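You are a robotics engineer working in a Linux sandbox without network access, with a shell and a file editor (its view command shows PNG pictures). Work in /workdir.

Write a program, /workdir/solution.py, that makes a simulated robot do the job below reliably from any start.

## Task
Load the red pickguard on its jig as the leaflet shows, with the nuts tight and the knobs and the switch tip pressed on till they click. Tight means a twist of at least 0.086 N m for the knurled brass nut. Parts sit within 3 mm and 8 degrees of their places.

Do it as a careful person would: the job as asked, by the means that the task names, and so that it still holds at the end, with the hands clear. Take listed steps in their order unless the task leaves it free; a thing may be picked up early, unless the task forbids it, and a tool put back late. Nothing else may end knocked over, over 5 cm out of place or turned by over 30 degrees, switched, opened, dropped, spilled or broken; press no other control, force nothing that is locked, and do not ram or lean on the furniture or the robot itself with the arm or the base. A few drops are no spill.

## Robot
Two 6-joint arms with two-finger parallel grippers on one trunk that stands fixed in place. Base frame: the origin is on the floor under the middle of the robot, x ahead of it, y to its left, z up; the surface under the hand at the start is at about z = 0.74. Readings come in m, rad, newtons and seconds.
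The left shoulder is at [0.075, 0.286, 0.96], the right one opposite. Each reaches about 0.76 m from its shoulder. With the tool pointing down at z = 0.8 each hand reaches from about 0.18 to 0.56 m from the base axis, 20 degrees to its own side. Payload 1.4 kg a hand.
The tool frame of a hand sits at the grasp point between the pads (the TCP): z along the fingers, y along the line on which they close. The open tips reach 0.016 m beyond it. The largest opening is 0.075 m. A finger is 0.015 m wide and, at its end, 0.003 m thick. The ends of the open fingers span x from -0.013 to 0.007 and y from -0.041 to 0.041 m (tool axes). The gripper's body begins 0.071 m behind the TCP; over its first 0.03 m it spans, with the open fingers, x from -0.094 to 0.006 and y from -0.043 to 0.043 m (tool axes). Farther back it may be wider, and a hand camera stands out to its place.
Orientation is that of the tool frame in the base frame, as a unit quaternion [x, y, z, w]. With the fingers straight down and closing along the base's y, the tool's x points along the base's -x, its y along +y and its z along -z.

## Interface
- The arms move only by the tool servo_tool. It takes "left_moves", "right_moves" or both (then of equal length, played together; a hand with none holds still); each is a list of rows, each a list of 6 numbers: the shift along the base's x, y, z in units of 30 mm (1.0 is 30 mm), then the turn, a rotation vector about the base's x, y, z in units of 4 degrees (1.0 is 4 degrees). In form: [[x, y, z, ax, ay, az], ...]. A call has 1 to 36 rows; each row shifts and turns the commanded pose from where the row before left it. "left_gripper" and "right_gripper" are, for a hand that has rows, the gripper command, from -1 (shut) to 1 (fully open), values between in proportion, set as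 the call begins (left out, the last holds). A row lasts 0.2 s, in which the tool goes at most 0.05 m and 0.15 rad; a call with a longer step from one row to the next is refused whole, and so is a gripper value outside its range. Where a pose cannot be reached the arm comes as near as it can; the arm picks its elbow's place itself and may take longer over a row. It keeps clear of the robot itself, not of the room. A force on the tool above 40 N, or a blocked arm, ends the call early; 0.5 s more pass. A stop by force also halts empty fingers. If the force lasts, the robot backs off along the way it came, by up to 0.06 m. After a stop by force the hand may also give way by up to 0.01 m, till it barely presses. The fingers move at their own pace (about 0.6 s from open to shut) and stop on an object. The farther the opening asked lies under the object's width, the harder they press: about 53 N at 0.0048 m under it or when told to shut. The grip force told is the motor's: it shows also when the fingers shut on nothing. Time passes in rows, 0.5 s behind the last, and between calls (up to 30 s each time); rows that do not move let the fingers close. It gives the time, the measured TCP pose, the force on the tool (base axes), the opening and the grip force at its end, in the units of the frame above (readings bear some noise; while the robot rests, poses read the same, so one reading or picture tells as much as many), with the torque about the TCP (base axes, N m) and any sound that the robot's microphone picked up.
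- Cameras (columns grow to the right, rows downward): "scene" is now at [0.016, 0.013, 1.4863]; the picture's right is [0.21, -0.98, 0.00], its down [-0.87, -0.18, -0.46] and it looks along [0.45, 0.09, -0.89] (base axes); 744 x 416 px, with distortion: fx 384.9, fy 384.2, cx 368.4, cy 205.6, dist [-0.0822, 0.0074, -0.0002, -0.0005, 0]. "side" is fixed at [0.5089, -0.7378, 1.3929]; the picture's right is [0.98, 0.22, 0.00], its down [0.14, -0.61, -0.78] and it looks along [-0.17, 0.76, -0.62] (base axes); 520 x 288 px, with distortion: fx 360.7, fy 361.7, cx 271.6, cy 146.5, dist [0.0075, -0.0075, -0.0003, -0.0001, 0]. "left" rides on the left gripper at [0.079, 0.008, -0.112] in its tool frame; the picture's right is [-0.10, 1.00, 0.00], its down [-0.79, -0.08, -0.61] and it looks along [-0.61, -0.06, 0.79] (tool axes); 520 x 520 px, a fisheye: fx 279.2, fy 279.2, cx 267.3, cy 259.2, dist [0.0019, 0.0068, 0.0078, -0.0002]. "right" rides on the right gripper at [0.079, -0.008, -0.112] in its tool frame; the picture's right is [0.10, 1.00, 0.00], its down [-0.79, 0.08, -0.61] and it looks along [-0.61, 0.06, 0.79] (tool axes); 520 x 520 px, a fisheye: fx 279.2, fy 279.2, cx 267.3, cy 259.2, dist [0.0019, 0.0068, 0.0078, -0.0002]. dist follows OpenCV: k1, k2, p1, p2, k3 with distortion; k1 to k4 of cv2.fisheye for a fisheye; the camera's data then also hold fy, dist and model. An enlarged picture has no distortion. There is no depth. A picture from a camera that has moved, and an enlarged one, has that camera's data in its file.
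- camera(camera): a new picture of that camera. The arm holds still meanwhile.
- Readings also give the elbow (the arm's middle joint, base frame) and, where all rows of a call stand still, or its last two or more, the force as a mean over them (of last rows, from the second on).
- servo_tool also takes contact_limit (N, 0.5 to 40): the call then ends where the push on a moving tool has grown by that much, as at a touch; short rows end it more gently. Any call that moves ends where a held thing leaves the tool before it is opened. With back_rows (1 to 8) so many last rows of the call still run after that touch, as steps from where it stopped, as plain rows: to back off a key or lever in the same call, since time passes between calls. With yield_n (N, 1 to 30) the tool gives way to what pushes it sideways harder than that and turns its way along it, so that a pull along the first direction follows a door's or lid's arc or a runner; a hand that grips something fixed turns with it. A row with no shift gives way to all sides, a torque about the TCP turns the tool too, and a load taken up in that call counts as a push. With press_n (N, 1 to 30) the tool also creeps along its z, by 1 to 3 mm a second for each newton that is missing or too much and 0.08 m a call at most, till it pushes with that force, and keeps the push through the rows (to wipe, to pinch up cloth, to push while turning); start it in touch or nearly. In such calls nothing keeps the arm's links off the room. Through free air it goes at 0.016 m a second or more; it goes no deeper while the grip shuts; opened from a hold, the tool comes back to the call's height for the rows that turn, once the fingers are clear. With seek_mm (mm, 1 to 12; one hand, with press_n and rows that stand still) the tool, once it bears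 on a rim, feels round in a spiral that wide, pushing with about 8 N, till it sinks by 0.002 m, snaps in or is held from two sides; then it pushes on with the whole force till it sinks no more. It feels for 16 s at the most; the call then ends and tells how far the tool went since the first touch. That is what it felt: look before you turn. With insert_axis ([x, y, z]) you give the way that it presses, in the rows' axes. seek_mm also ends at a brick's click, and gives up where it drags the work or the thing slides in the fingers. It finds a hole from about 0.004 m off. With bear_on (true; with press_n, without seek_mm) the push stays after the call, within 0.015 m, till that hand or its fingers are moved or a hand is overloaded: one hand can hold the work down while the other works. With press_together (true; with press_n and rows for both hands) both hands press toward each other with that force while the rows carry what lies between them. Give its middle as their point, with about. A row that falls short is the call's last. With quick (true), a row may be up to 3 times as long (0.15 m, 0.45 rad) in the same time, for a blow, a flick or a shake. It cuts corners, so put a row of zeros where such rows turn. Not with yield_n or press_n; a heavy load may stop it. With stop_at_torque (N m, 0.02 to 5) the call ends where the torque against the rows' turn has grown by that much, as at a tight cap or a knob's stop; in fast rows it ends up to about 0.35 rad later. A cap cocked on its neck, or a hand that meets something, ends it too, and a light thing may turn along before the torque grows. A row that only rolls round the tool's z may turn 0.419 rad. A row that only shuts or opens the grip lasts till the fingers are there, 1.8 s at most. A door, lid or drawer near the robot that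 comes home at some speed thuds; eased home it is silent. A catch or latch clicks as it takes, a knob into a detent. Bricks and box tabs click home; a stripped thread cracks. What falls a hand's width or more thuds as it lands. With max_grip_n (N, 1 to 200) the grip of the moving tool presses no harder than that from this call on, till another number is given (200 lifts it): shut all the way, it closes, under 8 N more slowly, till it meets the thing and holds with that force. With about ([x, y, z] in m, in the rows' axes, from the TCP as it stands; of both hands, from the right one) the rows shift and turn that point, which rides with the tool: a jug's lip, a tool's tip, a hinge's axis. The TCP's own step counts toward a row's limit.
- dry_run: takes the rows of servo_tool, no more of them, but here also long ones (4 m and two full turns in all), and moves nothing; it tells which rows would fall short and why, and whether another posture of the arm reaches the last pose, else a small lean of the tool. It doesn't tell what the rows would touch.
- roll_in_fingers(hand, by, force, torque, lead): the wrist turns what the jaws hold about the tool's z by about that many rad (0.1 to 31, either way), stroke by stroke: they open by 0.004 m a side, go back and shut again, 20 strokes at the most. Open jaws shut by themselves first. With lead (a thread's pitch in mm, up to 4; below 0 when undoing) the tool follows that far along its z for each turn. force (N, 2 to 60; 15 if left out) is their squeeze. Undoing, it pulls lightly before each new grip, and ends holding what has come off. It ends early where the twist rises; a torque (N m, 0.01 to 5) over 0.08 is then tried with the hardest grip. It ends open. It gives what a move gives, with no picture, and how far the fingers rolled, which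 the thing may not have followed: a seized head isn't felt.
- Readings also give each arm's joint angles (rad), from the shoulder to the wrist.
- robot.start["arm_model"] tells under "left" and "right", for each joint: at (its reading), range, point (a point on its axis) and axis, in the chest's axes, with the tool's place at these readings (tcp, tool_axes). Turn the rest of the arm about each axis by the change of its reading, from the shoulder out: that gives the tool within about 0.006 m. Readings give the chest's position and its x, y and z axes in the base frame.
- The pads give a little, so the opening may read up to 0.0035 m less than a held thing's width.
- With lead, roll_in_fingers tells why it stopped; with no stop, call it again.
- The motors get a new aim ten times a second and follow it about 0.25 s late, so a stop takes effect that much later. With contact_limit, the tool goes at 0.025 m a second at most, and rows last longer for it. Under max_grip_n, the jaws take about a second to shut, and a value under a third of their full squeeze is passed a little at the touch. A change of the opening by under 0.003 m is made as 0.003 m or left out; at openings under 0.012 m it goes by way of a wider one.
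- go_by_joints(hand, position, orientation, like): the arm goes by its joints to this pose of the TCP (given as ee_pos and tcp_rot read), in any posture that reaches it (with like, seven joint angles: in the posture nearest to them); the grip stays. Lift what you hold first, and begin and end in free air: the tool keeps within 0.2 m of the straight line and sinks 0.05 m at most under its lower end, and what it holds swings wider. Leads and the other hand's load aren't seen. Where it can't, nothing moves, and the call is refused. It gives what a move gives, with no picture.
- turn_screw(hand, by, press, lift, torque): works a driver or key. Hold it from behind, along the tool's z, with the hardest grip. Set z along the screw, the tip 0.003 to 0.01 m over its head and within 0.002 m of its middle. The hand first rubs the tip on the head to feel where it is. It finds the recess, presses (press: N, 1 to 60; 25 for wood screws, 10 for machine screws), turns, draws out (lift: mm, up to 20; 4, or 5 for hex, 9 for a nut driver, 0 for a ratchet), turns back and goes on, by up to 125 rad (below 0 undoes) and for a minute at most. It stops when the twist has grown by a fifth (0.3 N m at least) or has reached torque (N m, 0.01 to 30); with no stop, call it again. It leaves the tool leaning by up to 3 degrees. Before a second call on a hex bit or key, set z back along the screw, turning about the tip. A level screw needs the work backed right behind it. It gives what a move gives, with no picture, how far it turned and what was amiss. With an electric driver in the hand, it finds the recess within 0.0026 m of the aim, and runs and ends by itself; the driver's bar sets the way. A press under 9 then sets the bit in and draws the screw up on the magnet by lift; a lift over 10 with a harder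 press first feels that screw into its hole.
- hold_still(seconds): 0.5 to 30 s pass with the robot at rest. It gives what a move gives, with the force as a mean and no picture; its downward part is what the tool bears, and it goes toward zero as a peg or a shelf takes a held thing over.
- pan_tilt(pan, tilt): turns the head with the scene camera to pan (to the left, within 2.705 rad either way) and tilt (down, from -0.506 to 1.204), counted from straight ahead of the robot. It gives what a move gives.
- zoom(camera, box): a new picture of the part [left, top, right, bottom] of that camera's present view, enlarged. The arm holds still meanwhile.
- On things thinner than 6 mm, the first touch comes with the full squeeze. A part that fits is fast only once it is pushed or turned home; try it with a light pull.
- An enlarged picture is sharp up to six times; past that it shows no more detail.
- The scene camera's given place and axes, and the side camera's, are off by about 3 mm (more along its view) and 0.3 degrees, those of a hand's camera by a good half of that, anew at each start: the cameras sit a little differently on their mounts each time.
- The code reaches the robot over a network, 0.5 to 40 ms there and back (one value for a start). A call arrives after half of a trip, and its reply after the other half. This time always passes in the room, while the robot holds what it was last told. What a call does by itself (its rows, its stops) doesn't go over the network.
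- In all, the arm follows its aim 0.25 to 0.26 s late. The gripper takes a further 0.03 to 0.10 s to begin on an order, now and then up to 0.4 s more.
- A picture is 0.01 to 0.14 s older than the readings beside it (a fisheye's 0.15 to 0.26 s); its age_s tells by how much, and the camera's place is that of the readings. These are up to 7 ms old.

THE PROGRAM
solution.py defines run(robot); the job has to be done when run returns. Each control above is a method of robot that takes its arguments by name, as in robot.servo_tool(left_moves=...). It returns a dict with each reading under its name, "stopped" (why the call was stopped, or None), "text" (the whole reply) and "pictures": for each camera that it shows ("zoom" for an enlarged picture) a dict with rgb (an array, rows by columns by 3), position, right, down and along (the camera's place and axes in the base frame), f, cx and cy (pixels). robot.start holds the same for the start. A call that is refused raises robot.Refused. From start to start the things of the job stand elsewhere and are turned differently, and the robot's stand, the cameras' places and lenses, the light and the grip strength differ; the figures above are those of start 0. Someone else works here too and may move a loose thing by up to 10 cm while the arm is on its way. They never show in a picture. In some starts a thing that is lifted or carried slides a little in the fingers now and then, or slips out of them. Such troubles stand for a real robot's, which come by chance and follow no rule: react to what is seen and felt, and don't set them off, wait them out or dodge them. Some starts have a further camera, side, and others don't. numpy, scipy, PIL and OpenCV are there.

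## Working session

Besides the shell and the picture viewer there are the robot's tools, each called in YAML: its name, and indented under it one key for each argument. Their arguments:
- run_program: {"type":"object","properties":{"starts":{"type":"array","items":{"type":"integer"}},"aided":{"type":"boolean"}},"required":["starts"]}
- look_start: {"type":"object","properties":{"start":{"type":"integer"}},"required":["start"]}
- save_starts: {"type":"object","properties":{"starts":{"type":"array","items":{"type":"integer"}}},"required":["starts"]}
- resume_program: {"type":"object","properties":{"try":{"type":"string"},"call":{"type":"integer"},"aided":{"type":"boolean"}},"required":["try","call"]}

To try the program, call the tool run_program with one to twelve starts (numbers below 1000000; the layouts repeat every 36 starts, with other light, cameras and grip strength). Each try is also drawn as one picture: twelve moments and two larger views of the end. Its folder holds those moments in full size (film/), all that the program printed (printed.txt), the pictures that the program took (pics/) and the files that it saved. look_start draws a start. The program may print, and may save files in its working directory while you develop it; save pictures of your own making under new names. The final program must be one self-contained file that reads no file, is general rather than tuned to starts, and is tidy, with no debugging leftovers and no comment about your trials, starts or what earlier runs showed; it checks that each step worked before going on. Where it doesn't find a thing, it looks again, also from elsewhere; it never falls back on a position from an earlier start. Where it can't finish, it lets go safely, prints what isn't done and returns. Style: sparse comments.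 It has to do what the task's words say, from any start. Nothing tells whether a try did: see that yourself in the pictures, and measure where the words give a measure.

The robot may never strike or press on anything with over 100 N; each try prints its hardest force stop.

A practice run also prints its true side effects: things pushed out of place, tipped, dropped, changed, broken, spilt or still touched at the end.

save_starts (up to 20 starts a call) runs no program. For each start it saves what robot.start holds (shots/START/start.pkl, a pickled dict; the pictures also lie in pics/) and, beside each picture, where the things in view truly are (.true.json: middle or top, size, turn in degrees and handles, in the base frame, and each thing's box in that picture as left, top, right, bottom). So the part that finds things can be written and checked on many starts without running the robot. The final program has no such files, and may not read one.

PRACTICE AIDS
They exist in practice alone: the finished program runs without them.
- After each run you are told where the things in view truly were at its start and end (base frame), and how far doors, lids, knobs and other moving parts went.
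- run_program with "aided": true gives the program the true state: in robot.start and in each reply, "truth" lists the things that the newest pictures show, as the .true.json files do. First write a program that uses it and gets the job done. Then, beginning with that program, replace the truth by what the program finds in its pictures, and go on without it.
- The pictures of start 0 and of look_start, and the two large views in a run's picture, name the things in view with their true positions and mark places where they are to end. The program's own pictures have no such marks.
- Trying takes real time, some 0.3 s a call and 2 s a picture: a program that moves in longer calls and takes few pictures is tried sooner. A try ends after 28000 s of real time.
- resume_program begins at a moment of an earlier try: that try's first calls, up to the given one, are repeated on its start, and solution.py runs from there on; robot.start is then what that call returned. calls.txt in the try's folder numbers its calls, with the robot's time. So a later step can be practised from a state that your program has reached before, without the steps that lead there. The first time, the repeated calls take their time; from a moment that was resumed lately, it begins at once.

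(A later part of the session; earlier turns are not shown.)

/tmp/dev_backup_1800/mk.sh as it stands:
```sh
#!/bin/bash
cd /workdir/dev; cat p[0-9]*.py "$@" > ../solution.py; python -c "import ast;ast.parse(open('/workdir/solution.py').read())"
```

```bash
cd /workdir/dev && cat mk.sh && wc -l p*.py ../solution.py && ls /workdir/runs | tail -15
```

```text
#!/bin/bash
cd /workdir/dev; cat p[0-9]*.py "$@" > ../solution.py
[ $# -gt 0 ] && sed -i 's/^                return thing$/                thing.merit = merit; return thing/' ../solution.py
python -c "import ast;ast.parse(open('/workdir/solution.py').read())"
   142 p0_kin.py
    68 p1_cam.py
   141 p2_shape.py
   118 p3_fit.py
   183 p4_things.py
    71 p5_find.py
   129 p5_g_detect.py
   259 p6_arm.py
   285 p7_plan.py
   331 p8_job.py
   433 p9_job.py
    11 p9z_run.py
  2301 ../solution.py
  4472 total
035_start0
035_start15
035_start17
035_start2
036_start36
036_start37
036_start38
036_start42
036_start44
036_start47
036_start48
036_start51
036_start52
036_start53
037_start36
```

```bash
cd /workdir/dev && cat p7_plan.py
```

```text
CELL = 0.001
MAP_LOW, MAP_SIZE = np.array([0.0, -0.75]), (1000, 1600)
SLAB_LOW, SLAB_HIGH = np.array([-0.3, -0.435, 0.798]), np.array([0.163, 0.435, 0.863])
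HAND_FAR = np.linalg.norm(HAND[:, [0, 2]] - [2, 16], axis=1) * MM
LEANS = np.radians([-40, -30, -22, -12, 0, 12, 22, 32, 42, 50, 55, 59])
HOVER = 0.028


def map_cells(xy):
    return np.round((np.asarray(xy)[..., :2] - MAP_LOW) / CELL).astype(np.int32)


class Relief:
    """The heights of all that stands on the table, and copies of them that are widened by some mm."""

    def __init__(self, ground, things):
        self.heights = ground.copy()
        for thing in things:
            for solid in thing.shape.solids:
                corners = apply(thing.pose, solid.corners)
                cells = map_cells(corners)
                low = np.clip(cells.min(0), 0, MAP_SIZE)
                patch = self.heights[low[0]:cells[:, 0].max() + 1, low[1]:cells[:, 1].max() + 1]
                if patch.size:
                    mask = cv2.fillConvexPoly(np.zeros(patch.shape, np.uint8), cv2.convexHull((cells - low)[:, ::-1].astype(np.int32)), 1)
                    patch[mask > 0] = np.maximum(patch[mask > 0], corners[:, 2].max())
        self.widened = {}

    def height(self, pts, spread):
        if spread not in self.widened:
            self.widened[spread] = cv2.dilate(self.heights, cv2.getStructuringElement(cv2.MORPH_ELLIPSE, (2 * spread + 1,) * 2))
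        cells = np.clip(map_cells(pts), 0, np.array(MAP_SIZE) - 1)
        return self.widened[spread][cells[..., 0], cells[..., 1]]

    def room(self, tools, opening, spread=2):
        """How far each of these hands could sink before it comes too near to anything."""
        pts = hand_in(tools, opening)
        near = HAND_FAR < 0.045
        gaps = [pts[:, part, 2] - self.height(pts[:, part], s) - 0.05 * np.maximum(HAND_FAR[part] - 0.012, 0)
                for part, s in ((near, spread), (~near, spread + 6))]
        return np.minimum(gaps[0].min(1), gaps[1].min(1))


def hand_in(tools, opening):
    pts = np.einsum("nij,pj->npi", tools[:, :3, :3], HAND[:, :3] * MM) + tools[:, None, :3, 3]
    return pts + (np.reshape(opening, (-1, 1)) * HAND[:, 3])[..., None] * tools[:, None, :3, 1]


def body_gap(arm, tools, opening):
    """Distance from the robot's own platform, shoulder and upper arm, by the worse of the true pose and the read one."""
    def from_line(pts, a, b):
        along = np.clip(((pts - a) * (b - a)).sum(-1) / ((b - a) ** 2).sum(-1), 0, 1)
        return np.linalg.norm(pts - a - along[..., None] * (b - a), axis=-1)

    def gaps_of(poses, q, openings):
        pts, root = hand_in(poses, openings), ARM_ROOT[arm.side]
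        outside = np.maximum(SLAB_LOW - pts, pts - SLAB_HIGH)
        slab = np.linalg.norm(np.maximum(outside, 0), axis=-1) + np.minimum(outside.max(-1), 0)
        ahead = np.c_[np.cos(q[:, 0]), np.sin(q[:, 0]), np.zeros(len(q))][:, None]
        shoulder, lean = root + 0.02 * ahead, q[:, 1, None, None]
        elbow = shoulder + UPPER * (np.sin(lean) * ahead + np.cos(lean) * [0, 0, 1])
        limbs = np.minimum(from_line(pts, root - [0, 0, 0.1], root - [0, 0, 0.04]) - 0.052, from_line(pts, shoulder, elbow) - 0.046)
        return np.minimum(slab, limbs).min(1)

    opening, gaps = np.broadcast_to(opening, len(tools)), np.full(len(tools), 0.1)
    q, near = np.nan_to_num(arm.rough_joints(tools)), np.flatnonzero(tools[:, 0, 3] < 0.38)
    gaps[near] = gaps_of(tools[near], q[near], opening[near])
    near = np.flatnonzero((gaps > 0) & (gaps < 0.035))
    if len(near):
        gaps[near] = np.minimum(gaps[near], gaps_of(np.array([fk(arm.side, row) for row in q[near]]), q[near], opening[near]))
    return gaps


HOME = np.array([0, 0.2, 1.55, 1.2, 0, 0])
PARKED = {"left": np.array([1.9, 0.2, 1.55, 1.39, 0, 0]), "right": np.array([-1.9, 0.2, 1.55, 1.39, 0, 0])}


def finger_pose(point, direction, lean):
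    """The tool's pose with its lowest corner at point's height and the fingertips' middle over point."""
    R = rot_y(-lean) @ DOWN
    side = np.c_[FINGER_SIDE[:, 0], np.zeros(len(FINGER_SIDE)), FINGER_SIDE[:, 1]] @ R.T
    rim = np.vstack([np.linspace(side[i - 1], side[i], 60) for i in range(3)])
    tip = rim[rim[:, 2] < rim[:, 2].min() + 3.5]
    turn = rot_z(direction - PI / 2)
    return pose(point - turn @ [(tip[:, 0].min() + tip[:, 0].max()) / 2, 0, tip[:, 2].min()] * MM, turn @ R)


Grasps = namedtuple("Grasps", "poses widths costs")


def grasps_of(kind, awkward):
    """Tool poses in the axes of a part."""
    rows = []
    for grip in kind.grips:
        for direction, place, lean in product(np.radians(grip.directions), grip.places, LEANS):
            cost = grip.cost + 0.01 * norm(np.subtract(place, grip.places[0])) + 0.6 * (lean - 0.1) ** 2
            far_out = not -0.53 < lean < 0.88
            if awkward or (grip.cost < 1 and not far_out):
                # Leaning back, the heels of the pads would catch a pot's body.
                heel = 7 * max(-np.sin(lean), 0) * (kind is POT)
                rows.append((finger_pose(np.r_[place, grip.tips + heel] * MM, direction, lean), grip.width * MM, cost + 0.7 * far_out))
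    return Grasps(*map(np.array, zip(*rows)))


def gape(width):
    return np.minimum(width + np.minimum(0.005 + width / 2, 0.014), FULL_OPENING)


def stretch(q):
    """How near the elbow is to straight, where small moves come out badly."""
    return np.maximum(1.0 - q[..., 2], 0)


def ease(arm, tools, openings, relief, rise=HOVER):
    """The cost of bringing the hand down to each of these poses; infinite where it can't be done."""
    shape = tools.shape[:-2]
    tools, opening = tools.reshape(-1, 4, 4), np.broadcast_to(openings, shape).ravel()
    above = pose((0, 0, rise)) @ tools
    q = arm.rough_joints(tools)
    margin = np.minimum(joint_margin(q), joint_margin(arm.rough_joints(above)))
    cost = np.full(len(tools), np.inf)
    for chunk in np.array_split(np.flatnonzero(margin > 0.035), 1 + len(tools) // 4000):
        chunk = chunk[relief.room(tools[chunk], opening[chunk]) > -0.0005]
        gap = np.minimum(body_gap(arm, tools[chunk], opening[chunk]), body_gap(arm, above[chunk], opening[chunk])) - arm.wary
        tight = relief.room(tools[chunk], opening[chunk], 6) < -0.0005
        cost[chunk] = (np.where(gap > 0.005, 0, np.inf) + 40 * np.maximum(0.02 - gap, 0) + 0.6 * tight
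                       + 5 * np.maximum(0.2 - margin[chunk], 0) + 2 * stretch(q[chunk]))
    return cost.reshape(shape)


Leg = namedtuple("Leg", "arm grasp width cost goal final")


def plan_legs(arms, grasps, start, goals, spots, relief, last=None, depth=3):
    """The cheapest first carry on the way from start to one of the goals, by way of spots on the table.

    last(arm, grasps) gives an extra cost for each goal and grasp of the final carry."""
    def costs(poses):
        return np.array([ease(arm, poses[:, None] @ grasps.poses, gape(grasps.widths), relief) for arm in arms])

    at_start = costs(start[None])[:, 0]
    if not np.isfinite(at_start).any():
        return None
    useful = np.isfinite(at_start).any(0) | (grasps.costs < 1.2)
    at_start, grasps = at_start[:, useful], Grasps(*(column[useful] for column in grasps))
    at_goal = costs(goals) + (np.array([last(arm, grasps) for arm in arms]) if last else 0)
    finish = at_goal.min(1) + grasps.costs + grasps.costs ** 2
    direct = at_start + finish
    a, g = np.unravel_index(direct.argmin(), direct.shape)
    best = (direct[a, g], Leg(arms[a], *(column[g] for column in grasps), goals[at_goal[a, :, g].argmin()], True))
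    if best[0] > 1.0 and len(spots):
        at_spot = costs(spots) + 0.5 * grasps.costs
        remaining = (at_spot + finish[:, None]).min((0, 2))
        for _ in range(depth - 2):
            onward = (at_spot + remaining[:, None]).min(1)
            remaining = np.minimum(remaining, 1.2 + (at_spot + onward[:, None]).min((0, 2)))
        total = 1.2 + at_start[:, None] + at_spot + remaining[:, None]
        a, s, g = np.unravel_index(total.argmin(), total.shape)
        if total[a, s, g] < best[0]:
            best = (total[a, s, g], Leg(arms[a], *(column[g] for column in grasps), spots[s], False))
    return best[1] if np.isfinite(best[0]) else None


def random_tools(n, most_lean):
    tools = np.tile(np.eye(4), (n, 1, 1))
    angles = np.random.default_rng(1).uniform([-PI, 0, -PI], [PI, most_lean, PI], (n, 3))
    tools[:, :3, :3] = Rotation.from_euler("ZYZ", angles).as_matrix() @ DOWN
    return tools


def slides(arms, thing, relief, edge):
    """The shifts that keep a part on the bench and clear of the rest, each with the cost of grasping it there."""
    T, grasps = thing.pose, grasps_of(thing.kind, False)
    outline, lengths = apply(T, thing.shape.edges[::3, :3]), np.arange(0, 0.09, 0.005)
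    for way in raised(ring(1, 24), 0):
        crowd = (np.abs(relief.height(outline + lengths[:, None, None] * way, 3) - relief.height(T[:3, 3], 0)) > 0.002).mean(1)
        inside = T[0, 3] + lengths * way[0] > min(edge + 0.05, T[0, 3]) - 0.001
        free = np.cumprod(inside & (crowd <= np.minimum.accumulate(crowd) + 0.02)).sum()
        for length in lengths[4:free:3]:
            end = shifted(T, length * way)
            tools = np.array([turned(end, a, end[:3, 3]) for a in (-0.3, 0, 0.3)])[:, None] @ grasps.poses
            grasping = np.min([ease(arm, tools, gape(grasps.widths), relief) + grasps.costs for arm in arms], (0, 2))
            far = min(norm((end[:3, 3] - ARM_ROOT[arm.side])[:2]) for arm in arms)
            yield np.minimum(grasping, 3).mean() + 8 * max(far - 0.56, 0) + 3 * length, length * way


def hooks(arm, thing, own, way):
    """Poses of the shut hand, sunk in behind a part; how deep each catches it, and how far off its middle."""
    tools, rng = random_tools(60000, 1.3), np.random.default_rng(3)
    corners, side = apply(thing.pose, thing.shape.corners), np.cross([0, 0, 1], way)
    aside = rng.uniform(-0.4, 0.4, len(tools)) * np.ptp(corners @ side)
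    behind = rng.uniform(-0.6, 1, len(tools)) * (np.ptp(corners @ way) / 2 + 0.016)
    tools[:, :3, 3] = thing.centre() + np.outer(aside, side) - np.outer(behind, way) - tools[:, :3, :3] @ FINGERTIP
    keep = np.flatnonzero(joint_margin(arm.rough_joints(tools)) > 0)[:5000]
    tools, aside = tools[keep], aside[keep]
    tools[:, 2, 3] -= np.minimum(own.room(tools, 0, 1), own.room(pose(0.002 * way) @ tools, 0, 1)) - 0.0005
    depth = -own.room(pose(0.012 * way) @ tools, 0, 1)
    return tools[depth > 0.001], depth[depth > 0.001], np.abs(aside[depth > 0.001])


def plan_slide(arms, thing, relief, edge):
    """The arm, the pose in which its shut fingers catch behind a part, how deep, and the shift that brings it within reach."""
    own, options = Relief(np.full_like(relief.heights, apply(thing.pose, thing.shape.corners)[:, 2].min()), [thing]), []
    for rank, (cost, shift) in enumerate(sorted(slides(arms, thing, relief, edge), key=lambda option: option[0])[:40]):
        if options and rank > 7:
            break
        for arm in arms:
            tools, depth, aside = hooks(arm, thing, own, unit(shift))
            along_way = np.array([pose(s * shift) for s in (0, 0.5, 1.1)])[:, None] @ tools
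            costs = cost + ease(arm, along_way, 0.0, relief).max(0) + 0.004 / depth + 50 * aside + tools[:, 2, 2]
            if np.isfinite(costs).any():
                options.append((costs.min(), arm, tools[costs.argmin()], depth[costs.argmin()], shift))
    if not options:
        raise Failed("the %s is out of reach" % thing.name)
    return min(options, key=lambda option: option[0])[1:]


def longest_stroke(arms, axis, opening, relief, near, failures):
    """The arm, first pose and angle of the longest clockwise turn of the fingertips about a point."""
    angles, options, rng = np.arange(0, -4 * PI, -0.07), [], np.random.default_rng(failures)
    for lean in np.radians([0, 12, 22, 32, 42]):
        first = finger_pose(axis, 0.0, lean)
        tools = np.array([turned(first, a, axis) for a in angles])
        for arm in arms:
            q = arm.rough_joints(tools)
            free = np.isfinite(ease(arm, tools, opening, relief, 0.006)) & (joint_margin(q) > 0.07)
            for start, end in np.flatnonzero(np.diff(np.r_[0, free, 0])).reshape(-1, 2):
                merit = 0.4 * (arm is near) - 1.5 * lean + rng.uniform(0, 0.5 * failures) - angles[end - 1]
                options += [(merit + angles[i] - 10 * stretch(q[i]), arm, tools[i], angles[i] - angles[end - 1]) for i in range(start, end - 12)]
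    if not options:
        raise Failed("no hand can turn the nut")
    return max(options, key=lambda option: option[0])[1:]


def route(arm, goal, relief, opening, load=None):
    """Joint values from where the arm is to goal, over whatever stands between; load is points in the tool's axes."""
    def lifted(q, rise, pulls=(0.0, 0.3, -0.5, 0.8)):
        T = arm.tool(q)
        inward, least = unit(np.r_[ARM_ROOT[arm.side][:2] - T[:2, 3], 0]), min(gap(q, q), 0.012) - 0.001
        for aside in [inward * pull for pull in pulls] + [[0.6, 0, 0], [1.2, 0, 0]]:
            raised_q = arm.rough_joints(shifted(T, rise * np.add(aside, [0, 0, 1]))) - arm.rough_joints(T) + q
            if joint_margin(raised_q) > 0.02 and gap(q, raised_q) > least:
                return raised_q
        return q

    def passed(a, b):
        return np.array([arm.tool(a + (b - a) * s) for s in np.linspace(0, 1, int(np.abs(b - a).max() / 0.025) + 2)])

    def gap(a, b):
        return body_gap(arm, passed(a, b), opening).min()

    def spare(a, b):
        tools = passed(a, b)
        near_end = np.linalg.norm(tools[:, None, :2, 3] - ends, axis=-1).min(1) < 0.012
        room = 2 * body_gap(arm, tools, opening).min()
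        for part, spread in ((tools[near_end], 1), (tools[~near_end], 8)):
            room = min(room, relief.room(part, opening, spread).min(initial=1))
            if load is not None:
                pts = np.einsum("nij,pj->npi", part[:, :3, :3], load) + part[:, None, :3, 3]
                room = min(room, (pts[..., 2] - relief.height(pts, spread)).min(initial=1))
        return room

    def ways():
        for rise in (0, 0.012, 0.025, 0.045, 0.07, 0.1, 0.14):
            yield [lifted(arm.q, rise), lifted(goal, rise)]
        for rise, pulls in ((0.025, (0, 0.3, -0.5)), (0.07, (0, 0.3, -0.5)), (0.14, (0, 0.3, -0.5)), (0.05, (1.5, 0)), (0.1, (1, 0))):
            a, b = lifted(arm.q, rise, pulls), lifted(goal, rise, pulls)
            middle = np.r_[(a[0] + b[0]) / 2, HOME[1:4] + [0.15, 0, -0.2], (a[4:] + b[4:]) / 2]
            yield from ([a, b], [a, middle, b], [a, np.r_[a[0], middle[1:4], a[4:]], np.r_[b[0], middle[1:4], b[4:]], b])

    ends, best = np.array([arm.tool()[:2, 3], arm.tool(goal)[:2, 3]]), (-np.inf, None)
    given = min(spare(arm.q, arm.q), spare(goal, goal))
    for way in ways():
        room = min(spare(a, b) for a, b in zip(way, way[1:]))
        if room > best[0] + 0.001 and min(spare(arm.q, way[0]), spare(way[-1], goal)) > min(given, 0.004) - 0.002:
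            best = (room, way)
        if best[0] > 0.012:
            break
    if best[0] < 0:
        raise Failed("there is no clear way for the %s arm" % arm.side)
    stops = [arm.q] + best[1] + [goal]
    return [q for a, b in zip(stops, stops[1:]) if np.abs(b - a).max() > 1e-4
            for q in eased(a, b, arm.side, float(np.clip(gap(a, b), 0.007, 0.035)))] or [goal]
```

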